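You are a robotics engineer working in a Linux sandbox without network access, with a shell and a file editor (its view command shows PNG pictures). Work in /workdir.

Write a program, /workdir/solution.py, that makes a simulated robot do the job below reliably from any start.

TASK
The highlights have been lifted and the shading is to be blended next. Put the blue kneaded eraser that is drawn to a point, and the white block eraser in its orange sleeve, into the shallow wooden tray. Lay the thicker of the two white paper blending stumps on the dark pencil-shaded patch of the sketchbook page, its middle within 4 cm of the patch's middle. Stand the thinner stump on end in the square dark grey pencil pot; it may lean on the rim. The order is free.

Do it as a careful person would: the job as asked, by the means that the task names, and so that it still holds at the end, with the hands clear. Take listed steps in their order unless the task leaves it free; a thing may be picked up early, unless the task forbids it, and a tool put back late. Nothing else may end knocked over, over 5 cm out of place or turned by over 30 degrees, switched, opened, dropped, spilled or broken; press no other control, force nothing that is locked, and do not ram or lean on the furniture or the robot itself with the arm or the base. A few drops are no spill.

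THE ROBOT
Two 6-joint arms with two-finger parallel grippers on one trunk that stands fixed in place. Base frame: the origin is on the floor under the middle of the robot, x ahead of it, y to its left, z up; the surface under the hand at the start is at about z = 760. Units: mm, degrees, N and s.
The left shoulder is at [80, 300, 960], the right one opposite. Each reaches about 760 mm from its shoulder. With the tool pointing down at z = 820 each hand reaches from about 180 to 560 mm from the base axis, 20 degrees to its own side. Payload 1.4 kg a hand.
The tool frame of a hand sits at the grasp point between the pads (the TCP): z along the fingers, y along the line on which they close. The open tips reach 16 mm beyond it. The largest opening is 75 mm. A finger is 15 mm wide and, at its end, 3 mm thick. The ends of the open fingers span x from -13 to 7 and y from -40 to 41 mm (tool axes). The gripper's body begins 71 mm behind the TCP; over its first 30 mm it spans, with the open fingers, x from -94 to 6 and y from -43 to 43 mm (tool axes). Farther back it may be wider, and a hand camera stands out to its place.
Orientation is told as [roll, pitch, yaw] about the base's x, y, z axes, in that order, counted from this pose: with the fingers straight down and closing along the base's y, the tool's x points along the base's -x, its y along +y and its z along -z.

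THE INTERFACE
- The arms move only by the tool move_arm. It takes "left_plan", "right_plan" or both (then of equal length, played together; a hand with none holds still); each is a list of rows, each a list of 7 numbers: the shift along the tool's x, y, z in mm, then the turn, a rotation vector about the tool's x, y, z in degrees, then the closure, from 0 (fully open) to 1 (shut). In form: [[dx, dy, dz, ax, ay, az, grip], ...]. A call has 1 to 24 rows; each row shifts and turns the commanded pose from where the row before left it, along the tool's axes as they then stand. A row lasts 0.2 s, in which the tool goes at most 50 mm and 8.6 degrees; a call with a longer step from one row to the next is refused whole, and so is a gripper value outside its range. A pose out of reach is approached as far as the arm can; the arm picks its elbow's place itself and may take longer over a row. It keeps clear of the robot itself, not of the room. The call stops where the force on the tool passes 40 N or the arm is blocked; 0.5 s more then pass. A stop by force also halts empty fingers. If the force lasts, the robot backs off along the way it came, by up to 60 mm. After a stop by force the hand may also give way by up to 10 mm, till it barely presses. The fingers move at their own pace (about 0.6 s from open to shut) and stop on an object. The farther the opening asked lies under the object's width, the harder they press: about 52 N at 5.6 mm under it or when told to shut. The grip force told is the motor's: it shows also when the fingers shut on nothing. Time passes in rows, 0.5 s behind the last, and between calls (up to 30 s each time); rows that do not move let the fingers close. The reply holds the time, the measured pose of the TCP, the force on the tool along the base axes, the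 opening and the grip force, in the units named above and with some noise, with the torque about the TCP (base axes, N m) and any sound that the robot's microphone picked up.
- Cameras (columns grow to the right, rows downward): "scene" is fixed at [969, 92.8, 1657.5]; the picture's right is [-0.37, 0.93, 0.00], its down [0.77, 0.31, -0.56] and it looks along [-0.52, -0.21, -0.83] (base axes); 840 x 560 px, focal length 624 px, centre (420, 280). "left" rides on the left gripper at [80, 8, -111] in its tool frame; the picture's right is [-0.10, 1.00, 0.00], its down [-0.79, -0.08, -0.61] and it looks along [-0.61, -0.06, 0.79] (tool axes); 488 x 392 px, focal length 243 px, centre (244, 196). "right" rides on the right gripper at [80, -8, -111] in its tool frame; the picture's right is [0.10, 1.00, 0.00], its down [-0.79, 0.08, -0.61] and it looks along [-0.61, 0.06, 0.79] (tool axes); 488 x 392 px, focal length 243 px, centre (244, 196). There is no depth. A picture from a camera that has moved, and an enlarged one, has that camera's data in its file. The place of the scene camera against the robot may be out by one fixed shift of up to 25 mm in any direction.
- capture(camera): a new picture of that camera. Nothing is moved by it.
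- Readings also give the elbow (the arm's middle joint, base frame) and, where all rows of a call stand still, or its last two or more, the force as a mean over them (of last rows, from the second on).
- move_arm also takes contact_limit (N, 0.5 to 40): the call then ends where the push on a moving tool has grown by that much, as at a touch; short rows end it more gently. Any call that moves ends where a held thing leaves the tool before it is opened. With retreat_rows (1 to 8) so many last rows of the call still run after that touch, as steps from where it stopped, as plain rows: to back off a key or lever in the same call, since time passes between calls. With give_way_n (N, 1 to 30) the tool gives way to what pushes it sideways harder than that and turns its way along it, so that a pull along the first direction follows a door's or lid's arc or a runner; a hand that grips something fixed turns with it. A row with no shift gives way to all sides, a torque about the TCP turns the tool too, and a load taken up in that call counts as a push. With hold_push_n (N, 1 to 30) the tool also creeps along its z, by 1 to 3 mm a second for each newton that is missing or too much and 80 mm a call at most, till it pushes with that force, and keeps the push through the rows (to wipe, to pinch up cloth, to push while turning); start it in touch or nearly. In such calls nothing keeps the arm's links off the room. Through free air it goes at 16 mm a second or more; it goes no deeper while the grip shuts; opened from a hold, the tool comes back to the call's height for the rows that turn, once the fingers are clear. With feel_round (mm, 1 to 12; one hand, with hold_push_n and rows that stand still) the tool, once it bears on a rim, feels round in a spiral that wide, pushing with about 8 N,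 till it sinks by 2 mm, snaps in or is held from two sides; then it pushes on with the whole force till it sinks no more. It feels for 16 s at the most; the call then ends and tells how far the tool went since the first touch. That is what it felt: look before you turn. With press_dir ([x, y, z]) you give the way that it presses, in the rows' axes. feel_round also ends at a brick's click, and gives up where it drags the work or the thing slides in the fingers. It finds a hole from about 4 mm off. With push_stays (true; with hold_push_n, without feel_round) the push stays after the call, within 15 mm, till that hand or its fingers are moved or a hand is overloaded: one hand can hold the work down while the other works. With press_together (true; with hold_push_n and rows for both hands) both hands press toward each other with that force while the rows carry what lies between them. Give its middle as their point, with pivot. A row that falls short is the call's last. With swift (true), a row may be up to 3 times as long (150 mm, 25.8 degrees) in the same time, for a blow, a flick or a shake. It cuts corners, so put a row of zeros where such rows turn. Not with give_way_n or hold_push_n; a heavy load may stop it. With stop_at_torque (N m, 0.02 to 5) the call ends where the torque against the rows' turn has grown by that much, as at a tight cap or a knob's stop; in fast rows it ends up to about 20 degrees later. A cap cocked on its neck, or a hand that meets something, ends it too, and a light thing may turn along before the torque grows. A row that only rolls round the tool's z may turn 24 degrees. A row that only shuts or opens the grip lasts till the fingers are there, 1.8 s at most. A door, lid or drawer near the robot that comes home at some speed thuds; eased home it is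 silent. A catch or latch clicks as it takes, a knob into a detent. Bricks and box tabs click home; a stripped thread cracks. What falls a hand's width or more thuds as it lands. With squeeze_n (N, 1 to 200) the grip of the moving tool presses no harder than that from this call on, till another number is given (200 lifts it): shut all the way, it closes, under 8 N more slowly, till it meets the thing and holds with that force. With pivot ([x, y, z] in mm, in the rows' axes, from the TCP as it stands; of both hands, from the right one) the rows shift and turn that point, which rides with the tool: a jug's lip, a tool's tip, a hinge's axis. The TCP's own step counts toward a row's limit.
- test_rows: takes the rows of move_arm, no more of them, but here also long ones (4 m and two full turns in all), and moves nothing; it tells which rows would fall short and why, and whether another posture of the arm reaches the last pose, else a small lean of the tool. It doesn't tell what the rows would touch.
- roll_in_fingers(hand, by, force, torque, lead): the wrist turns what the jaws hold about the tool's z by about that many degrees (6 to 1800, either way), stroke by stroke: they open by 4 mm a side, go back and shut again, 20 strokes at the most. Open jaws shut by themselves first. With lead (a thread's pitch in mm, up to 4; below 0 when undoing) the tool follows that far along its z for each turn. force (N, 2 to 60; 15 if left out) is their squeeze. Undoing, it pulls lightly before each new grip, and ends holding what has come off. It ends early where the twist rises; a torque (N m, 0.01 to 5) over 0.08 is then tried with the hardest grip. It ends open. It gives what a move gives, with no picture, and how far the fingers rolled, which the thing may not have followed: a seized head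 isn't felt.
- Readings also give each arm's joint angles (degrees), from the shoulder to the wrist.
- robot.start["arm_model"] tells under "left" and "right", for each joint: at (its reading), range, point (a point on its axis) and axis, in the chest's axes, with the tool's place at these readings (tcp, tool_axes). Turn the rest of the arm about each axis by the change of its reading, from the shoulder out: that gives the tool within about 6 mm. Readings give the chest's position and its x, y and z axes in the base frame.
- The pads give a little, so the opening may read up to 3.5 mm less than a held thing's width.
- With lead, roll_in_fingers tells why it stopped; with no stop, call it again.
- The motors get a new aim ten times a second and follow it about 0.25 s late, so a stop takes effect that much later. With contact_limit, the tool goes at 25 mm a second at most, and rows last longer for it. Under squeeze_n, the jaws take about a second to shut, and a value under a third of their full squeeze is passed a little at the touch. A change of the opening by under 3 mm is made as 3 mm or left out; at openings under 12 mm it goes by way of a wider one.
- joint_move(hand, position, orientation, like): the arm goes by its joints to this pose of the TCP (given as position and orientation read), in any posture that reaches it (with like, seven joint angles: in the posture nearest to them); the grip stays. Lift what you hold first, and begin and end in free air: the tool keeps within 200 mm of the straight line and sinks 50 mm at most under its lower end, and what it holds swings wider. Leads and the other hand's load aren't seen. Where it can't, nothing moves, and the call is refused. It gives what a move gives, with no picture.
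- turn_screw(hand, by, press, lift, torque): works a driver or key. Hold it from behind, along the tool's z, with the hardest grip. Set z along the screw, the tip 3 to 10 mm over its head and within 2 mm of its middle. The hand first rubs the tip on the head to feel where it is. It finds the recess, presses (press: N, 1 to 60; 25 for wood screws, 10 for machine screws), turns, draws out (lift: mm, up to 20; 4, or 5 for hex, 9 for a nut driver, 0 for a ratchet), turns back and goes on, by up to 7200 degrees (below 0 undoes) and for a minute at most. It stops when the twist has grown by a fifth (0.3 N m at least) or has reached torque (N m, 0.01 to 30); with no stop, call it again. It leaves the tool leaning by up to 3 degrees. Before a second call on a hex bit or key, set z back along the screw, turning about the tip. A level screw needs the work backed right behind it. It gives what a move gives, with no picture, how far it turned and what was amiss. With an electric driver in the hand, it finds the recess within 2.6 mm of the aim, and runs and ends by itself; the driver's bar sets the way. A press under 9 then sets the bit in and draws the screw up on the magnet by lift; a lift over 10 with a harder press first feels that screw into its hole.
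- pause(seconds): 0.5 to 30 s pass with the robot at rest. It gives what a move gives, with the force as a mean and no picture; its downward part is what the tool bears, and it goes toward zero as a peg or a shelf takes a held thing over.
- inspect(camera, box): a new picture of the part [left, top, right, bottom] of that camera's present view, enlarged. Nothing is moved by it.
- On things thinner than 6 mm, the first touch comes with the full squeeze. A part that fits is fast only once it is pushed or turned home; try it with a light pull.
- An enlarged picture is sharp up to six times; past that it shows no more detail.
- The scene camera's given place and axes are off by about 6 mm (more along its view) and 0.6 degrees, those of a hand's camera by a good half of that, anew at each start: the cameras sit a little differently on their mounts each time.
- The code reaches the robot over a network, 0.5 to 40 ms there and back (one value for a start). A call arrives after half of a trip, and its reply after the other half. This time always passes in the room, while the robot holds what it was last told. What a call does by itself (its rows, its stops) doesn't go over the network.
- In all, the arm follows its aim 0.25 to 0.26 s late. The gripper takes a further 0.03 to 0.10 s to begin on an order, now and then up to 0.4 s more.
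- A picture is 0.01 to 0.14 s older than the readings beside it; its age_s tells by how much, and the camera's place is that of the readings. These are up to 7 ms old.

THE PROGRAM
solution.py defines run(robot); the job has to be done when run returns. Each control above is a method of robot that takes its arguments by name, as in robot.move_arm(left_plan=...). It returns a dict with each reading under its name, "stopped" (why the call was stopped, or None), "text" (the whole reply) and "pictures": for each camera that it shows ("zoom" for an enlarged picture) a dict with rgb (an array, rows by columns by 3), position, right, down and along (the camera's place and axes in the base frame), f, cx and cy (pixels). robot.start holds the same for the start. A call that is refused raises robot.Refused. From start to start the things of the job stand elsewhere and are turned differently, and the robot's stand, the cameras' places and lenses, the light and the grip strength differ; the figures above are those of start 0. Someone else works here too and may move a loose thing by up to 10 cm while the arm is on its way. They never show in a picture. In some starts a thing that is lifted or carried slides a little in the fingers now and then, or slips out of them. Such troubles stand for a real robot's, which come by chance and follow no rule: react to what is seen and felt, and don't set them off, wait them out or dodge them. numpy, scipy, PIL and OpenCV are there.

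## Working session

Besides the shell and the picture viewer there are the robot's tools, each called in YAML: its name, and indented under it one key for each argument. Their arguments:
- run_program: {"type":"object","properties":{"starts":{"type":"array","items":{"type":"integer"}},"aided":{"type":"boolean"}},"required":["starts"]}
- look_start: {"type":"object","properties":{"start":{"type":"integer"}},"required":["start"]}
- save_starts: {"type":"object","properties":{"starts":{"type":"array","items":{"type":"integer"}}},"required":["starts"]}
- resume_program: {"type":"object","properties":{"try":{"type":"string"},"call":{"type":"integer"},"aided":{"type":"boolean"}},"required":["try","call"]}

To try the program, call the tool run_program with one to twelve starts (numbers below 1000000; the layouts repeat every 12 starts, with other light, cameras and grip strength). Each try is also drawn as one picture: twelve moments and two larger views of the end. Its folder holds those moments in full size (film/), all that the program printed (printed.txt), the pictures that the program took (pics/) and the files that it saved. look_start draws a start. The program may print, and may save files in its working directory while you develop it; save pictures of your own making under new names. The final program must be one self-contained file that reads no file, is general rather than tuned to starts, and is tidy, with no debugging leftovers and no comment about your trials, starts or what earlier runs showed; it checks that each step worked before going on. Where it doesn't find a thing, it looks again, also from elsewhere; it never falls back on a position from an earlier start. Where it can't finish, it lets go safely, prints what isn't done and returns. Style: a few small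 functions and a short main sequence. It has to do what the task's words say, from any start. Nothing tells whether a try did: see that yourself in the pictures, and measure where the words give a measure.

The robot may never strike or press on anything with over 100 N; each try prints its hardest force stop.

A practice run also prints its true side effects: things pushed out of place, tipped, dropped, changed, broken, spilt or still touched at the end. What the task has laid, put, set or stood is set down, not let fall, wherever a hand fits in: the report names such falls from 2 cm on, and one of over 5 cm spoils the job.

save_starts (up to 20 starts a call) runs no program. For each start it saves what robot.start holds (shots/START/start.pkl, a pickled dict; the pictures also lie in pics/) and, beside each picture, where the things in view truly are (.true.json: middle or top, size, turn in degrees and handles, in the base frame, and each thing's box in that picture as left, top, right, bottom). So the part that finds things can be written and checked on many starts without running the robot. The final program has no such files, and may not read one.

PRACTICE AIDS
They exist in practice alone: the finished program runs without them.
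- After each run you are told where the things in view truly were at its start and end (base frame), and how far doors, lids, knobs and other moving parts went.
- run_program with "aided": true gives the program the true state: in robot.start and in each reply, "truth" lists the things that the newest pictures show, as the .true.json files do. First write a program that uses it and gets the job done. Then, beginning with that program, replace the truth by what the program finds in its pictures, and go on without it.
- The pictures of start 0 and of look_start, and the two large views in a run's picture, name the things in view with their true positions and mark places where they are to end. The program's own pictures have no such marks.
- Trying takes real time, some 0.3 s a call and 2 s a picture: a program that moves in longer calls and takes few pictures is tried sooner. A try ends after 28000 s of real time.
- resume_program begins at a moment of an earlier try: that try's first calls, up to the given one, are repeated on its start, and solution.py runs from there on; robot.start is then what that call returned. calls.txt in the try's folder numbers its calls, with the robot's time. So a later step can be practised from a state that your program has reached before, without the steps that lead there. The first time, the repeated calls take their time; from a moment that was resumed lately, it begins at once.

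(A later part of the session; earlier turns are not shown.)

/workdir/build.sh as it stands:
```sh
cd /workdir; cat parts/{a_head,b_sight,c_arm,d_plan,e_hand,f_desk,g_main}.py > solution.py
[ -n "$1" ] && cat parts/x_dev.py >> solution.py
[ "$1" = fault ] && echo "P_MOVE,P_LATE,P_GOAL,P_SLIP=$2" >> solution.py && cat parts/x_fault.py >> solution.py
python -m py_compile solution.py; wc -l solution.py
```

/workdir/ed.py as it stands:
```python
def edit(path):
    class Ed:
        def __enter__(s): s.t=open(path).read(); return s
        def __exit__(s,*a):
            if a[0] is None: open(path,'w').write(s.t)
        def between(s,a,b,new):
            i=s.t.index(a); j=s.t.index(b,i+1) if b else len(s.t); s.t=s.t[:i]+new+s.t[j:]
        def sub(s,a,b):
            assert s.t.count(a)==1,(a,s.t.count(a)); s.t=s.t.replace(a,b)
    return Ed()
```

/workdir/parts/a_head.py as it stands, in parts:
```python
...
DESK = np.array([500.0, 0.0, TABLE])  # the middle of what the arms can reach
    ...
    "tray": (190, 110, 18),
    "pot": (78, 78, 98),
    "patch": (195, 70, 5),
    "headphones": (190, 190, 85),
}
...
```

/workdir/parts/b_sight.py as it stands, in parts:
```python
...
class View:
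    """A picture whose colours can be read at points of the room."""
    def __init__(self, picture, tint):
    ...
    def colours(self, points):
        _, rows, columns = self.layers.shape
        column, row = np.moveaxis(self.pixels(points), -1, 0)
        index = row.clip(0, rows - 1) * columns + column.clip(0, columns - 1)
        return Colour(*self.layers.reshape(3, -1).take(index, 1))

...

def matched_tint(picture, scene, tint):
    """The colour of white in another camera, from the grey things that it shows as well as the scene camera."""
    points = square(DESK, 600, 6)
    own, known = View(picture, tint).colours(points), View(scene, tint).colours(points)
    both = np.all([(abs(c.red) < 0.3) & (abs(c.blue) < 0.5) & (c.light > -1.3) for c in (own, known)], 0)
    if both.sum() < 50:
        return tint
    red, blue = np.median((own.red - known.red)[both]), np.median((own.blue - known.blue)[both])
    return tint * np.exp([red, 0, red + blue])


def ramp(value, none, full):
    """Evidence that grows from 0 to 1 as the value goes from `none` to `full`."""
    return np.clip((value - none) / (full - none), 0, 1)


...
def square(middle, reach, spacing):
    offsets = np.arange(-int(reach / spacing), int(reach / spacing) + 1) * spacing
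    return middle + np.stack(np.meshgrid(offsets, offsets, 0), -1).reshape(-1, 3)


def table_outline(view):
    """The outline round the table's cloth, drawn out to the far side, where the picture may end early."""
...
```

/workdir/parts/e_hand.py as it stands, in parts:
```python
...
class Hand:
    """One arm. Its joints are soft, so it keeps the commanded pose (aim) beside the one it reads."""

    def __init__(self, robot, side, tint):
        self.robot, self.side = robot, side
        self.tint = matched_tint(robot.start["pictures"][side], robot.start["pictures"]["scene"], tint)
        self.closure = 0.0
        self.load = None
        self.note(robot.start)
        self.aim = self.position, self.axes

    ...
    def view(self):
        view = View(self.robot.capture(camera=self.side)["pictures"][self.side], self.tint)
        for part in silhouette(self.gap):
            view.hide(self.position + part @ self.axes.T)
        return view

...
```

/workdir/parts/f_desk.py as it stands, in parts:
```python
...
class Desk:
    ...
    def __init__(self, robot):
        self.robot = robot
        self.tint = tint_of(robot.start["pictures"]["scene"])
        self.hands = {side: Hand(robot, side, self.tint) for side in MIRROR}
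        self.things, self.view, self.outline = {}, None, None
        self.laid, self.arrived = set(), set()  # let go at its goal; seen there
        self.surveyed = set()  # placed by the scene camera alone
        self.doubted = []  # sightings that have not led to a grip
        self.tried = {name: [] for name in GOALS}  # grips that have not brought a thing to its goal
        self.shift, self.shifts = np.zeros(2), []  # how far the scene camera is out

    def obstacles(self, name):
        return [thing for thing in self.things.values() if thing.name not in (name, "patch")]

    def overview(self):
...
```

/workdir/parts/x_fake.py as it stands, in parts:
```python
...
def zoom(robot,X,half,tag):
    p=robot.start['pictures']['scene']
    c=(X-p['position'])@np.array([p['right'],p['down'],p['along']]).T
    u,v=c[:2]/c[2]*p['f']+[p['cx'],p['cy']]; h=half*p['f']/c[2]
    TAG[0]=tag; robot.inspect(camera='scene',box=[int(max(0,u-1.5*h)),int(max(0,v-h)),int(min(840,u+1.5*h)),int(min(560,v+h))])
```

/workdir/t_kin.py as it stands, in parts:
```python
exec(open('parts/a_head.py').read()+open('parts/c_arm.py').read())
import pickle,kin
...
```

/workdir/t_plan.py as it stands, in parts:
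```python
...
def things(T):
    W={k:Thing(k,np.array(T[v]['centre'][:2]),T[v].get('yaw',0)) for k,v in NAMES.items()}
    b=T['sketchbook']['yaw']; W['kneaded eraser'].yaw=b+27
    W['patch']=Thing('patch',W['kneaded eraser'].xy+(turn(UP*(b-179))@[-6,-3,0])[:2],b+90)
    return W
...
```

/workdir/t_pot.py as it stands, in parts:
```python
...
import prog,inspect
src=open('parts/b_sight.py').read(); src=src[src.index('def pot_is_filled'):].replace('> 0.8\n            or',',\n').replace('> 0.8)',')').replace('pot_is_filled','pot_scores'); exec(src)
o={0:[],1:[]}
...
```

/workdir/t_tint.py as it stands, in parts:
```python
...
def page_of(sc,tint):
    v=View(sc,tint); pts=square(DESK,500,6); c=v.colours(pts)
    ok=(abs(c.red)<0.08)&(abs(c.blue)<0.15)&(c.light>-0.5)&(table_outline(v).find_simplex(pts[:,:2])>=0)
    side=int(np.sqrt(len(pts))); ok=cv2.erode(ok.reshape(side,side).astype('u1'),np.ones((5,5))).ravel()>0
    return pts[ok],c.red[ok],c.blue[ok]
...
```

resume_program:
  try: "032_start2020"
  call: 375
  aided: true

```text
start 2020: the program ran to its end; ended at 663 s after 2 calls; force stops 1, the hardest at 40 N; side effects: pencil pot tipped; pencil pot was pushed out of place; pencil pot is still touched; pointed eraser is still touched; picture: runs/033_start2020/film.png
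truly, at the start (base frame, mm): pointed kneaded eraser middle [613.0, 102.0, 773.0]; wooden tool tray middle [462.0, -117.0, 769.0], turned 82.0 degrees; white block eraser middle [330.0, -84.0, 766.0], turned -16.0 degrees; thick blending stump middle [685.0, -25.0, 771.0], turned 178.0 degrees; sketchbook middle [724.0, -20.0, 763.0], turned 177.0 degrees; thin blending stump middle [223.0, -17.0, 764.0], turned 106.0 degrees; pencil pot middle [439.0, 175.0, 809.0], turned -91.0 degrees; plain ear cup middle [580.0, 299.0, 801.0], turned to 0.0 degrees (shut 0.0, open 95.0); folding headphones middle [618.0, 312.0, 784.0], turned -90.0 degrees; white eraser chip middle [616.0, 252.0, 762.0], turned -90.0 degrees; keyed ear cup middle [672.0, 321.0, 800.0], turned to 0.0 degrees (shut 0.0, open 95.0); sketchbook cover middle [693.0, -450.0, 755.0], turned to -2.0 degrees (shut 180.0, open 0.0); mobile phone middle [745.0, 94.0, 771.0], turned 177.0 degrees; eraser case lid middle [697.0, 580.0, 787.0], turned to -0.0 degrees (shut 0.0, open 120.0); eraser case middle [700.0, 580.0, 773.0], turned -90.0 degrees
truly, at the end (base frame, mm): pointed kneaded eraser middle [615.0, 103.0, 772.0]; wooden tool tray middle [467.0, -114.0, 769.0], turned 81.0 degrees; white block eraser middle [476.0, -68.0, 770.0], turned -70.0 degrees; thick blending stump middle [633.0, 84.0, 771.0], turned -139.0 degrees; sketchbook middle [724.0, -20.0, 763.0], turned 177.0 degrees; thin blending stump middle [501.0, 123.0, 787.0], turned 158.0 degrees; pencil pot middle [476.0, 139.0, 813.0], turned -87.0 degrees; phone power key middle [718.0, 91.0, 771.0], slid to -0.0 (shut 0.0, open 1.0); white eraser chip middle [616.0, 252.0, 762.0], turned -90.0 degrees; phone volume key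 middle [720.0, 63.0, 771.0], slid to -0.0 (shut 0.0, open 1.0); mobile phone middle [756.0, 105.0, 771.0], turned -177.0 degrees; plain ear cup middle [580.0, 299.0, 801.0], turned to 0.0 degrees (shut 0.0, open 95.0); keyed ear cup middle [672.0, 321.0, 800.0], turned to 0.0 degrees (shut 0.0, open 95.0); folding headphones middle [618.0, 312.0, 784.0], turned -90.0 degrees; thin paper sheet middle [805.0, -3.0, 765.0], its own corners [[940.0, 215.0, 763.0], [662.0, 211.0, 765.0], [670.0, -227.0, 765.0], [947.0, -195.0, 761.0]], 100% lying open; round kneaded eraser middle [846.0, 279.0, 769.0]
truly, parts that move: plain ear cup turns from 0 (shut) to 95 (open) degrees: 0 at the start, 0 to 0 on the way, 0 at the end; keyed ear cup turns from 0 (shut) to 95 (open) degrees: 0 at the start, 0 to 0 on the way, 0 at the end; sketchbook cover turns from 180 (shut) to 0 (open) degrees: -2 at the start, -2 to -2 on the way, -2 at the end; eraser case lid turns from 0 (shut) to 120 (open) degrees: -0 at the start, -0 to -0 on the way, -0 at the end; phone power key slides from 0 (shut) to 1 (open) mm: -0 at the start, -0 to -0 on the way, -0 at the end; phone volume key slides from 0 (shut) to 1 (open) mm: -0 at the start, -0 to -0 on the way, -0 at the end
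clock: 662.5
left_position: [618.2, 128.0, 794.3]
left_orientation: [-9.9, -44.7, 8.0]
left_force: [3.5, -1.1, -0.1]
left_moment: [-0.06, -0.09, 0.01]
left_finger_gap: 46.6
left_grip_force: 0.1
left_joint angles: [18.3, 51.7, 0.0, 83.0, 0.4, 98.8, 18.6]
left_elbow: [276.0, 229.0, 1124.0]
right_position: [208.2, -628.1, 976.2]
right_orientation: [0.3, -9.7, -65.9]
right_force: [0.9, -0.2, 0.7]
right_moment: [0.0, 0.02, 0.03]
right_finger_gap: 75.0
right_grip_force: 0.0
right_joint angles: [-65.8, 20.1, 0.0, 80.8, 69.4, 89.7, 0.1]
right_elbow: [105.0, -401.0, 1207.9]
left joints allow a turn about the tool's z of: [140.0, -100.0]
chest position: [-0.0, 0.1, 960.0]
chest axes: [[1.0, 0.0, 0.0], [0.0, 1.0, 0.0], [0.0, 0.0, 1.0]]
stops so far: 1, the hardest at 40 N
stopped in row 5 (left hand): the force on the tool passed its limit at 40 N (the readings are from after the stop); the commanded pose is now the measured one
```

```bash
cd /workdir; ls runs/033_start2020/pics runs/033_start2020/film; python - <<'E'
import cv2,glob,numpy as np
f=sorted(glob.glob('runs/033_start2020/pics/*zoom.png'))[-1]
cv2.imwrite('v/a.png',np.clip(cv2.imread(f)*2.2,0,255).astype('u1'))
E
```

```text
runs/033_start2020/film:
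00_0s.png
01_36s.png
02_93s.png
03_134s.png
04_169s.png
05_207s.png
06_272s.png
07_321s.png
08_381s.png
09_452s.png
10_574s.png
11_663s.png

runs/033_start2020/pics:
412_zoom.json
412_zoom.png
413_left.json
413_left.png
```

View /workdir/v/a.png

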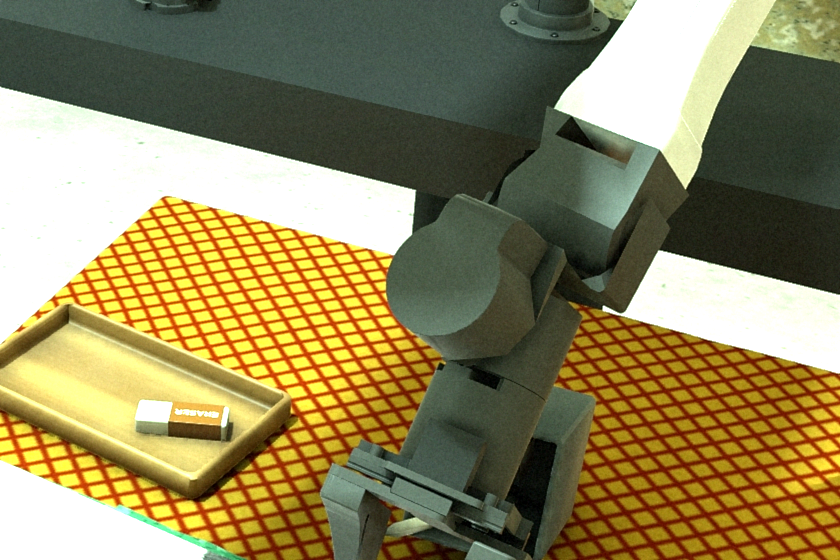

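```bash
cd /workdir; cat > /tmp/e.py <<'E'
from ed import edit
with edit('parts/a_head.py') as e:
    e.sub('''    "pot": (78, 78, 98),
''','''    "pot": (78, 78, 98),
    "filled pot": (110, 110, 132),
''')
with edit('parts/b_sight.py') as e:
    e.between('def matched_tint(','def ramp(','''def page_of(view):
    """Points well inside the clean white paper on the table."""
    points = square(DESK, 500, 6)
    colour, side = view.colours(points), int(np.sqrt(len(points)))
    white = (abs(colour.red) < 0.08) & (abs(colour.blue) < 0.15) & (colour.light > -0.5)
    white &= table_outline(view).find_simplex(points[:, :2]) >= 0
    return points[cv2.erode(white.reshape(side, side).astype("u1"), np.ones((5, 5))).ravel() > 0]


def casts_in(picture, page, tint):
    """By what factors the page differs from a tint, wherever a picture shows it neither hidden nor overexposed."""
    view = View(picture, tint)
    view.layers[:, picture["rgb"].max(-1) > 244] = np.nan
    light, red, blue = view.colours(page)
    return np.exp(np.column_stack([red, 0 * red, red + blue]))[(abs(red) < 0.35) & (abs(blue) < 0.5) & (light > -0.6)]


''')
with edit('parts/e_hand.py') as e:
    e.sub('''    def __init__(self, robot, side, tint):
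        self.robot, self.side = robot, side
        self.tint = matched_tint(robot.start["pictures"][side], robot.start["pictures"]["scene"], tint)
''','''    def __init__(self, robot, side, page, tint):
        self.robot, self.side, self.page, self.tint = robot, side, page, tint
        self.casts = casts_in(robot.start["pictures"][side], page, tint)
''')
    e.sub('''        view = View(self.robot.capture(camera=self.side)["pictures"][self.side], self.tint)
''','''        """A new picture without the fingers, its colours set by all that this camera has shown of the page."""
        picture = self.robot.capture(camera=self.side)["pictures"][self.side]
        self.casts = np.vstack([self.casts, casts_in(picture, self.page, self.tint)])
        view = View(picture, self.tint * (np.median(self.casts, 0) if len(self.casts) > 150 else 1))
''')
with edit('parts/f_desk.py') as e:
    e.sub('''        self.hands = {side: Hand(robot, side, self.tint) for side in MIRROR}
''','''        page = page_of(View(robot.start["pictures"]["scene"], self.tint))
        self.hands = {side: Hand(robot, side, page, self.tint) for side in MIRROR}
''')
    e.sub('''        return [thing for thing in self.things.values() if thing.name not in (name, "patch")]
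''','''        filled = name != "thin stump" and "thin stump" in self.arrived
        return [replace(thing, name="filled pot") if thing.name == "pot" and filled else thing
                for thing in self.things.values() if thing.name not in (name, "patch")]
''')
E
python -c "import sys; sys.path.insert(0,'.'); exec(open('/tmp/e.py').read())"; bash build.sh dev; grep -n matched_tint parts/* *.py | cut -c1-100
```

```text
1217 solution.py
mk_all.py:24:    pool={s:[np.zeros((0,2))] for s in MIRROR}; old={s:matched_tint(pic(r,'000_'+s),sc,
mk_set.py:11:    P0=LL[0]['reply']['pictures']; tint=tint_of(P0['scene']); tints={c:matched_tint(P0[
t_tint.py:21:        m=np.log(matched_tint(pic(r,N[0]),sc,t)/t)
```

run_program:
  starts: [2020,2032,2044,2056,2068,2080]
  aided: true

```text
start 2020: the program ran to its end; ended at 383 s after 254 calls; force stops 0; side effects: none; picture: runs/034_start2020/film.png
truly, at the start (base frame, mm): pointed kneaded eraser middle [613.0, 102.0, 773.0]; wooden tool tray middle [462.0, -117.0, 769.0], turned 82.0 degrees; white block eraser middle [330.0, -84.0, 766.0], turned -16.0 degrees; thick blending stump middle [685.0, -25.0, 771.0], turned 178.0 degrees; sketchbook middle [724.0, -20.0, 763.0], turned 177.0 degrees; thin blending stump middle [223.0, -17.0, 764.0], turned 106.0 degrees; pencil pot middle [439.0, 175.0, 809.0], turned -91.0 degrees; plain ear cup middle [580.0, 299.0, 801.0], turned to 0.0 degrees (shut 0.0, open 95.0); folding headphones middle [618.0, 312.0, 784.0], turned -90.0 degrees; white eraser chip middle [616.0, 252.0, 762.0], turned -90.0 degrees; keyed ear cup middle [672.0, 321.0, 800.0], turned to 0.0 degrees (shut 0.0, open 95.0); sketchbook cover middle [693.0, -450.0, 755.0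], turned to -2.0 degrees (shut 180.0, open 0.0); mobile phone middle [745.0, 94.0, 771.0], turned 177.0 degrees; eraser case lid middle [697.0, 580.0, 787.0], turned to -0.0 degrees (shut 0.0, open 120.0); eraser case middle [700.0, 580.0, 773.0], turned -90.0 degrees
truly, at the end (base frame, mm): pointed kneaded eraser middle [467.0, -75.0, 771.0]; wooden tool tray middle [464.0, -112.0, 769.0], turned 82.0 degrees; white block eraser middle [463.0, -139.0, 770.0], turned -83.0 degrees; thick blending stump middle [615.0, 92.0, 771.0], turned -141.0 degrees; sketchbook middle [724.0, -20.0, 763.0], turned 177.0 degrees; thin blending stump middle [466.0, 149.0, 827.0], turned 129.0 degrees; pencil pot middle [439.0, 175.0, 809.0], turned -90.0 degrees
truly, parts that move: plain ear cup turns from 0 (shut) to 95 (open) degrees: 0 at the start, 0 to 0 on the way, 0 at the end; keyed ear cup turns from 0 (shut) to 95 (open) degrees: 0 at the start, 0 to 0 on the way, 0 at the end; sketchbook cover turns from 180 (shut) to 0 (open) degrees: -2 at the start, -2 to -2 on the way, -2 at the end; eraser case lid turns from 0 (shut) to 120 (open) degrees: -0 at the start, -0 to -0 on the way, -0 at the end; headphones power key slides from 0 (shut) to 1 (open) mm: -0 at the start, -0 to -0 on the way, -0 at the end; phone volume key slides from 0 (shut) to 1 (open) mm: -0 at the start, -0 to -0 on the way, -0 at the end; phone power key slides from 0 (shut) to 1 (open) mm: -0 at the start, -0 to -0 on the way, -0 at the end
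The kneaded eraser is at the tray.
The block eraser is at the tray.
The thick stump is at the patch.
The thin stump is at the pot.

start 2032: the program ran to its end; ended at 307 s after 215 calls; force stops 0; side effects: none; picture: runs/034_start2032/film.png
truly, at the start (base frame, mm): pointed kneaded eraser middle [613.0, 102.0, 773.0]; wooden tool tray middle [462.0, -117.0, 769.0], turned 82.0 degrees; white block eraser middle [330.0, -84.0, 766.0], turned -16.0 degrees; thick blending stump middle [685.0, -25.0, 771.0], turned 178.0 degrees; sketchbook middle [724.0, -20.0, 763.0], turned 177.0 degrees; thin blending stump middle [223.0, -17.0, 764.0], turned 106.0 degrees; pencil pot middle [439.0, 175.0, 809.0], turned -91.0 degrees; plain ear cup middle [580.0, 299.0, 801.0], turned to 0.0 degrees (shut 0.0, open 95.0); folding headphones middle [618.0, 312.0, 784.0], turned -90.0 degrees; white eraser chip middle [616.0, 252.0, 762.0], turned -90.0 degrees; headphones power key middle [652.0, 311.0, 831.0], slid to -0.0 (shut 0.0, open 1.0); keyed ear cup middle [672.0, 321.0, 800.0], turned to 0.0 degrees (shut 0.0, open 95.0); sketchbook cover middle [693.0, -450.0, 755.0], turned to -2.0 degrees (shut 180.0, open 0.0); mobile phone middle [745.0, 94.0, 771.0], turned 177.0 degrees; eraser case lid middle [697.0, 580.0, 787.0], turned to -0.0 degrees (shut 0.0, open 120.0); eraser case middle [700.0, 580.0, 773.0], turned -90.0 degrees
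truly, at the end (base frame, mm): pointed kneaded eraser middle [469.0, -85.0, 771.0]; wooden tool tray middle [462.0, -117.0, 769.0], turned 82.0 degrees; white block eraser middle [461.0, -153.0, 770.0], turned -53.0 degrees; thick blending stump middle [603.0, 95.0, 771.0], turned -127.0 degrees; sketchbook middle [724.0, -20.0, 763.0], turned 177.0 degrees; thin blending stump middle [467.0, 149.0, 827.0], turned 131.0 degrees; pencil pot middle [440.0, 174.0, 809.0], turned -90.0 degrees
truly, parts that move: plain ear cup turns from 0 (shut) to 95 (open) degrees: 0 at the start, 0 to 0 on the way, 0 at the end; headphones power key slides from 0 (shut) to 1 (open) mm: -0 at the start, -0 to -0 on the way, -0 at the end; keyed ear cup turns from 0 (shut) to 95 (open) degrees: 0 at the start, 0 to 0 on the way, 0 at the end; sketchbook cover turns from 180 (shut) to 0 (open) degrees: -2 at the start, -2 to -2 on the way, -2 at the end; eraser case lid turns from 0 (shut) to 120 (open) degrees: -0 at the start, -0 to -0 on the way, -0 at the end; phone volume key slides from 0 (shut) to 1 (open) mm: -0 at the start, -0 to -0 on the way, -0 at the end; phone power key slides from 0 (shut) to 1 (open) mm: -0 at the start, -0 to -0 on the way, -0 at the end
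The kneaded eraser is at the tray.
The block eraser is at the tray.
The thick stump is at the patch.
The thin stump is at the pot.

start 2044: the program ran to its end; ended at 364 s after 242 calls; force stops 0; side effects: none; picture: runs/034_start2044/film.png
truly, at the start (base frame, mm): pointed kneaded eraser middle [613.0, 102.0, 773.0]; wooden tool tray middle [462.0, -117.0, 769.0], turned 82.0 degrees; white block eraser middle [330.0, -84.0, 766.0], turned -16.0 degrees; thick blending stump middle [685.0, -25.0, 771.0], turned 178.0 degrees; sketchbook middle [724.0, -20.0, 763.0], turned 177.0 degrees; thin blending stump middle [223.0, -17.0, 764.0], turned 106.0 degrees; pencil pot middle [439.0, 175.0, 809.0], turned -91.0 degrees; plain ear cup middle [580.0, 299.0, 801.0], turned to 0.0 degrees (shut 0.0, open 95.0); folding headphones middle [618.0, 312.0, 784.0], turned -90.0 degrees; white eraser chip middle [616.0, 252.0, 762.0], turned -90.0 degrees; keyed ear cup middle [672.0, 321.0, 800.0], turned to 0.0 degrees (shut 0.0, open 95.0); sketchbook cover middle [693.0, -450.0, 755.0], turned to -2.0 degrees (shut 180.0, open 0.0); mobile phone middle [745.0, 94.0, 771.0], turned 177.0 degrees; eraser case lid middle [697.0, 580.0, 787.0], turned to -0.0 degrees (shut 0.0, open 120.0); eraser case middle [700.0, 580.0, 773.0], turned -90.0 degrees
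truly, at the end (base frame, mm): pointed kneaded eraser middle [465.0, -69.0, 771.0]; wooden tool tray middle [463.0, -118.0, 769.0], turned 82.0 degrees; white block eraser middle [465.0, -149.0, 770.0], turned -82.0 degrees; thick blending stump middle [599.0, 93.0, 771.0], turned -126.0 degrees; sketchbook middle [725.0, -21.0, 763.0], turned 177.0 degrees; thin blending stump middle [468.0, 150.0, 827.0], turned 129.0 degrees; pencil pot middle [442.0, 174.0, 809.0], turned -89.0 degrees
truly, parts that move: plain ear cup turns from 0 (shut) to 95 (open) degrees: 0 at the start, 0 to 0 on the way, 0 at the end; keyed ear cup turns from 0 (shut) to 95 (open) degrees: 0 at the start, 0 to 0 on the way, 0 at the end; sketchbook cover turns from 180 (shut) to 0 (open) degrees: -2 at the start, -2 to -2 on the way, -2 at the end; eraser case lid turns from 0 (shut) to 120 (open) degrees: -0 at the start, -0 to -0 on the way, -0 at the end; phone volume key slides from 0 (shut) to 1 (open) mm: -0 at the start, -0 to -0 on the way, -0 at the end; phone power key slides from 0 (shut) to 1 (open) mm: -0 at the start, -0 to -0 on the way, -0 at the end; headphones power key slides from 0 (shut) to 1 (open) mm: -0 at the start, -0 to -0 on the way, -0 at the end
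Setback with the thick stump: stopped in row 1 (right hand): the held thing left the tool; the commanded pose is now the measured one
The kneaded eraser is at the tray.
The block eraser is at the tray.
The thick stump is at the patch.
The thin stump is at the pot.

start 2056: the program ran to its end; ended at 303 s after 204 calls; force stops 0; side effects: none; picture: runs/034_start2056/film.png
truly, at the start (base frame, mm): pointed kneaded eraser middle [613.0, 102.0, 773.0]; wooden tool tray middle [462.0, -117.0, 769.0], turned 82.0 degrees; white block eraser middle [330.0, -84.0, 766.0], turned -16.0 degrees; thick blending stump middle [685.0, -25.0, 771.0], turned 178.0 degrees; sketchbook middle [724.0, -20.0, 763.0], turned 177.0 degrees; thin blending stump middle [223.0, -17.0, 764.0], turned 106.0 degrees; pencil pot middle [439.0, 175.0, 809.0], turned -91.0 degrees; plain ear cup middle [580.0, 299.0, 801.0], turned to 0.0 degrees (shut 0.0, open 95.0); folding headphones middle [618.0, 312.0, 784.0], turned -90.0 degrees; white eraser chip middle [616.0, 252.0, 762.0], turned -90.0 degrees; keyed ear cup middle [672.0, 321.0, 800.0], turned to 0.0 degrees (shut 0.0, open 95.0); sketchbook cover middle [693.0, -450.0, 755.0], turned to -2.0 degrees (shut 180.0, open 0.0); mobile phone middle [745.0, 94.0, 771.0], turned 177.0 degrees; eraser case lid middle [697.0, 580.0, 787.0], turned to -0.0 degrees (shut 0.0, open 120.0); eraser case middle [700.0, 580.0, 773.0], turned -90.0 degrees
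truly, at the end (base frame, mm): pointed kneaded eraser middle [476.0, -79.0, 771.0]; wooden tool tray middle [465.0, -116.0, 769.0], turned 82.0 degrees; white block eraser middle [460.0, -148.0, 770.0], turned -54.0 degrees; thick blending stump middle [596.0, 81.0, 771.0], turned -127.0 degrees; sketchbook middle [725.0, -21.0, 763.0], turned 177.0 degrees; thin blending stump middle [466.0, 149.0, 826.0], turned 129.0 degrees; pencil pot middle [440.0, 174.0, 809.0], turned -90.0 degrees
truly, parts that move: plain ear cup turns from 0 (shut) to 95 (open) degrees: 0 at the start, 0 to 0 on the way, 0 at the end; keyed ear cup turns from 0 (shut) to 95 (open) degrees: 0 at the start, 0 to 0 on the way, 0 at the end; sketchbook cover turns from 180 (shut) to 0 (open) degrees: -2 at the start, -2 to -2 on the way, -2 at the end; eraser case lid turns from 0 (shut) to 120 (open) degrees: -0 at the start, -0 to -0 on the way, -0 at the end; headphones power key slides from 0 (shut) to 1 (open) mm: -0 at the start, -0 to -0 on the way, -0 at the end; phone volume key slides from 0 (shut) to 1 (open) mm: -0 at the start, -0 to -0 on the way, -0 at the end; phone power key slides from 0 (shut) to 1 (open) mm: -0 at the start, -0 to -0 on the way, -0 at the end
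The kneaded eraser is at the tray.
The block eraser is at the tray.
The thick stump is at the patch.
The thin stump is at the pot.

start 2068: the program ran to its end; ended at 350 s after 233 calls; force stops 0; side effects: none; picture: runs/034_start2068/film.png
truly, at the start (base frame, mm): pointed kneaded eraser middle [613.0, 102.0, 773.0]; wooden tool tray middle [462.0, -117.0, 769.0], turned 82.0 degrees; white block eraser middle [330.0, -84.0, 766.0], turned -16.0 degrees; thick blending stump middle [685.0, -25.0, 771.0], turned 178.0 degrees; sketchbook middle [724.0, -20.0, 763.0], turned 177.0 degrees; thin blending stump middle [223.0, -17.0, 764.0], turned 106.0 degrees; pencil pot middle [439.0, 175.0, 809.0], turned -91.0 degrees; plain ear cup middle [580.0, 299.0, 801.0], turned to 0.0 degrees (shut 0.0, open 95.0); folding headphones middle [618.0, 312.0, 784.0], turned -90.0 degrees; white eraser chip middle [616.0, 252.0, 762.0], turned -90.0 degrees; keyed ear cup middle [672.0, 321.0, 800.0], turned to 0.0 degrees (shut 0.0, open 95.0); sketchbook cover middle [693.0, -450.0, 755.0], turned to -2.0 degrees (shut 180.0, open 0.0); mobile phone middle [745.0, 94.0, 771.0], turned 177.0 degrees; eraser case lid middle [697.0, 580.0, 787.0], turned to -0.0 degrees (shut 0.0, open 120.0); eraser case middle [700.0, 580.0, 773.0], turned -90.0 degrees
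truly, at the end (base frame, mm): pointed kneaded eraser middle [475.0, -89.0, 771.0]; wooden tool tray middle [463.0, -116.0, 769.0], turned 82.0 degrees; white block eraser middle [458.0, -149.0, 770.0], turned -53.0 degrees; thick blending stump middle [601.0, 89.0, 771.0], turned -141.0 degrees; sketchbook middle [724.0, -20.0, 763.0], turned 177.0 degrees; thin blending stump middle [465.0, 148.0, 827.0], turned 135.0 degrees; pencil pot middle [439.0, 175.0, 809.0], turned -91.0 degrees
truly, parts that move: plain ear cup turns from 0 (shut) to 95 (open) degrees: 0 at the start, 0 to 0 on the way, 0 at the end; keyed ear cup turns from 0 (shut) to 95 (open) degrees: 0 at the start, 0 to 0 on the way, 0 at the end; sketchbook cover turns from 180 (shut) to 0 (open) degrees: -2 at the start, -2 to -2 on the way, -2 at the end; eraser case lid turns from 0 (shut) to 120 (open) degrees: -0 at the start, -0 to -0 on the way, -0 at the end; headphones power key slides from 0 (shut) to 1 (open) mm: -0 at the start, -0 to -0 on the way, -0 at the end; phone volume key slides from 0 (shut) to 1 (open) mm: -0 at the start, -0 to -0 on the way, -0 at the end; phone power key slides from 0 (shut) to 1 (open) mm: -0 at the start, -0 to -0 on the way, -0 at the end
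Setback with the thick stump: a pose is out of reach
The kneaded eraser is at the tray.
The block eraser is at the tray.
The thick stump is at the patch.
The thin stump is at the pot.

start 2080: the program ran to its end; ended at 305 s after 209 calls; force stops 0; side effects: none; picture: runs/034_start2080/film.png
truly, at the start (base frame, mm): pointed kneaded eraser middle [613.0, 102.0, 773.0]; wooden tool tray middle [462.0, -117.0, 769.0], turned 82.0 degrees; white block eraser middle [330.0, -84.0, 766.0], turned -16.0 degrees; thick blending stump middle [685.0, -25.0, 771.0], turned 178.0 degrees; sketchbook middle [724.0, -20.0, 763.0], turned 177.0 degrees; thin blending stump middle [223.0, -17.0, 764.0], turned 106.0 degrees; pencil pot middle [439.0, 175.0, 809.0], turned -91.0 degrees; plain ear cup middle [580.0, 299.0, 801.0], turned to 0.0 degrees (shut 0.0, open 95.0); folding headphones middle [618.0, 312.0, 784.0], turned -90.0 degrees; white eraser chip middle [616.0, 252.0, 762.0], turned -90.0 degrees; keyed ear cup middle [672.0, 321.0, 800.0], turned to 0.0 degrees (shut 0.0, open 95.0); sketchbook cover middle [693.0, -450.0, 755.0], turned to -2.0 degrees (shut 180.0, open 0.0); mobile phone middle [745.0, 94.0, 771.0], turned 177.0 degrees; eraser case lid middle [697.0, 580.0, 787.0], turned to -0.0 degrees (shut 0.0, open 120.0); eraser case middle [700.0, 580.0, 773.0], turned -90.0 degrees
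truly, at the end (base frame, mm): pointed kneaded eraser middle [465.0, -81.0, 771.0]; wooden tool tray middle [462.0, -117.0, 769.0], turned 82.0 degrees; white block eraser middle [460.0, -149.0, 770.0], turned -68.0 degrees; thick blending stump middle [595.0, 82.0, 771.0], turned -128.0 degrees; sketchbook middle [724.0, -20.0, 763.0], turned 177.0 degrees; thin blending stump middle [409.0, 114.0, 825.0], turned 137.0 degrees; pencil pot middle [387.0, 137.0, 809.0], turned -91.0 degrees
truly, parts that move: plain ear cup turns from 0 (shut) to 95 (open) degrees: 0 at the start, 0 to 0 on the way, 0 at the end; keyed ear cup turns from 0 (shut) to 95 (open) degrees: 0 at the start, 0 to 0 on the way, 0 at the end; sketchbook cover turns from 180 (shut) to 0 (open) degrees: -2 at the start, -2 to -2 on the way, -2 at the end; eraser case lid turns from 0 (shut) to 120 (open) degrees: -0 at the start, -0 to -0 on the way, -0 at the end; headphones power key slides from 0 (shut) to 1 (open) mm: -0 at the start, -0 to -0 on the way, -0 at the end; phone volume key slides from 0 (shut) to 1 (open) mm: -0 at the start, -0 to -0 on the way, -0 at the end; phone power key slides from 0 (shut) to 1 (open) mm: -0 at the start, -0 to -0 on the way, -0 at the end
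The kneaded eraser is at the tray.
The block eraser is at the tray.
The thick stump is at the patch.
The thin stump is at the pot.
```

```bash
cd /workdir; for s in 2020 2044 2068; do echo == $s; grep -v "sight survey" runs/034_start$s/dbg.txt | cut -c1-210 | sed -n '/plan thick/,/plan thin/p'; done; grep -h MOVED runs/034*/dbg.txt | cut -c1-170
```

```text
== 2020
97 plan thick stump right -50 180 40 0 
100  recog thick 0.75 (-15,-12,4) 16.0
100 plan thick stump right -50 180 46 0 
102  recog thick 0.81 (-11,-8,4) 16.0
106  sight pick thick 0.77 (-13,-6,4)
109  sight pick thick 0.55 (-23,-6,4)
112  sight pick None
115 MOVED phone [4. 3. 0.] transfer/transfer/pick/touch_along/touch_down/reach/follow/play
118  touch [ 4.  3. -1.] 35.6
121  gap 10.6
123  recog patch 0.66 [595.  84.] 83 24.0
131  touch [ 4.  2. 15.] 10.8
140 survey [ 2. 17.] ['block', 'knead'] headp 1.00 [584. 322.] -8|tray 0.96 (6,-1,0)|patch 0.93 [603.  96.] 82|pot 0.85 (-5,2,1)|knead 1.00 (-6,3,0)|block 1.00 (-4,-8,-3)|thick 0.91 (3,-10,-1)|thin  0.81 (4,-1,
140 plan thick stump right -38 180 40 0 
143  recog thick 0.76 (-26,2,-3) 8.0
147  sight pick thick 0.64 (-35,-1,2)
150  sight pick thick 0.53 (-27,1,-2)
153  sight pick thick 0.49 (-33,-1,-1)
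159  touch [3. 2. 7.] 35.9
167  touch [ 6.  2. -0.] 35.9
170  gap 10.8
172  recog patch 0.68 [609. 107.] 86 16.0
180  touch [ 4.  3. 15.] 10.8
189 survey [ 6. 25.] ['block', 'knead', 'thick'] headp 1.00 [585. 324.] -8|tray 0.96 (14,-4,-0)|patch 0.81 [608. 106.] 82|pot 0.78 (-13,5,1)|knead 1.00 (-1,11,0)|block 1.00 (-12,-3,-3)|thick 0.93 (-0,-14,2)|thi
189 plan thin stump left -42 0 0 0 
== 2044
104 plan thick stump right 50 0 40 6 
107  recog thick 0.77 (-19,-14,4) 16.0
107 plan thick stump right 50 0 46 0 
109  recog thick 0.75 (-10,-14,4) 16.0
113  sight pick thick 0.81 (-8,-10,4)
116  sight pick thick 0.56 (1,-8,2)
119  sight pick thick 0.59 (15,-11,4)
125  touch [ 3.  3. -2.] 36.1
126 STOP stopped in row 1 (right hand): the held thing left the tool; the commanded pose is now the measured one transfer/transfer/pick/shut/set_gap/play
126 SETBACK stopped in row 1 (right hand): the held thing left the tool; the commanded pose is now the measured one
135 survey [ 1. -0.] ['block', 'knead'] headp 0.95 [540. 330.] -13|tray 1.00 (13,-2,0)|patch 1.00 [610. 108.] 82|pot 0.94 (-15,7,1)|knead 1.00 (2,11,0)|block 1.00 (-12,-1,-4)|thick 0.85 (0,-9,-1)|thin  0.83 (19
135 plan thick stump right -38 180 46 6 
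138  recog thick 0.60 (-21,-14,4) 16.0
138 plan thick stump right -50 180 46 6 
140  recog thick 0.73 (-18,-12,5) 16.0
144  sight pick thick 0.64 (-14,-8,4)
147  sight pick None
150  sight pick thick 0.47 (-8,-14,-2)
156  touch [ 4.  1. -0.] 35.6
159  gap 10.8
161  recog patch 0.61 [598. 107.] 87 16.0
169  touch [ 2.  2. 14.] 10.8
178 survey [ 1. -0.] ['block', 'knead', 'thick'] headp 0.95 [540. 330.] -13|tray 1.00 (13,-2,0)|patch 0.66 [615. 101.] 77|pot 0.95 (-14,5,1)|knead 1.00 (-2,-10,0)|block 1.00 (-12,-1,-4)|thick 0.95 (-13,-7,-1)|t
178 plan thin stump left -42 0 0 0 
== 2068
101 plan thick stump right 50 0 40 6 
104  recog thick 0.82 (-13,-7,4) 16.0
108  sight pick thick 0.75 (-12,-8,0)
111  sight pick thick 0.52 (-19,-13,0)
114  sight pick None
114 SETBACK a pose is out of reach
123 survey [36. 30.] ['block', 'knead'] headp 1.00 [568. 334.] 3|tray 0.82 (5,-5,0)|patch 1.00 [614. 107.] 82|pot 0.93 (-13,2,3)|knead 1.00 (-3,-2,0)|block 1.00 (-6,-2,-1)|thick 0.73 (-1,-6,1)|thin  0.77 (11,9,
123 plan thick stump right 50 0 40 6 
126  recog thick 0.82 (-13,-5,4) 16.0
130  sight pick thick 0.82 (-8,-3,4)
133  sight pick thick 0.56 (-12,-4,5)
136  sight pick None
142  touch [ 6.  2. -2.] 36.0
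145  gap 10.7
147  recog patch 0.54 [604. 102.] 86 16.0
156  touch [ 3.  2. 14.] 10.7
165 survey [36. 29.] ['block', 'knead', 'thick'] headp 1.00 [594. 337.] -5|tray 0.97 (5,-5,0)|patch 1.00 [615. 109.] 88|pot 0.91 (-13,3,1)|knead 1.00 (-2,-2,0)|block 1.00 (-5,-3,-1)|thick 0.95 (-11,-7,2)|thin  
165 plan thin stump left -42 0 0 0 
115 MOVED phone [4. 3. 0.] transfer/transfer/pick/touch_along/touch_down/reach/follow/play
118 MOVED phone [5. 4. 0.] transfer/transfer/pick/touch_along/touch_down/reach/follow/play
142 MOVED pot [-55. -48.   0.] transfer/transfer/approach/travel/follow/play
163 MOVED pot [ 3. 10.  0.] transfer/transfer/stand/hover_over_pot/travel/follow/play
```

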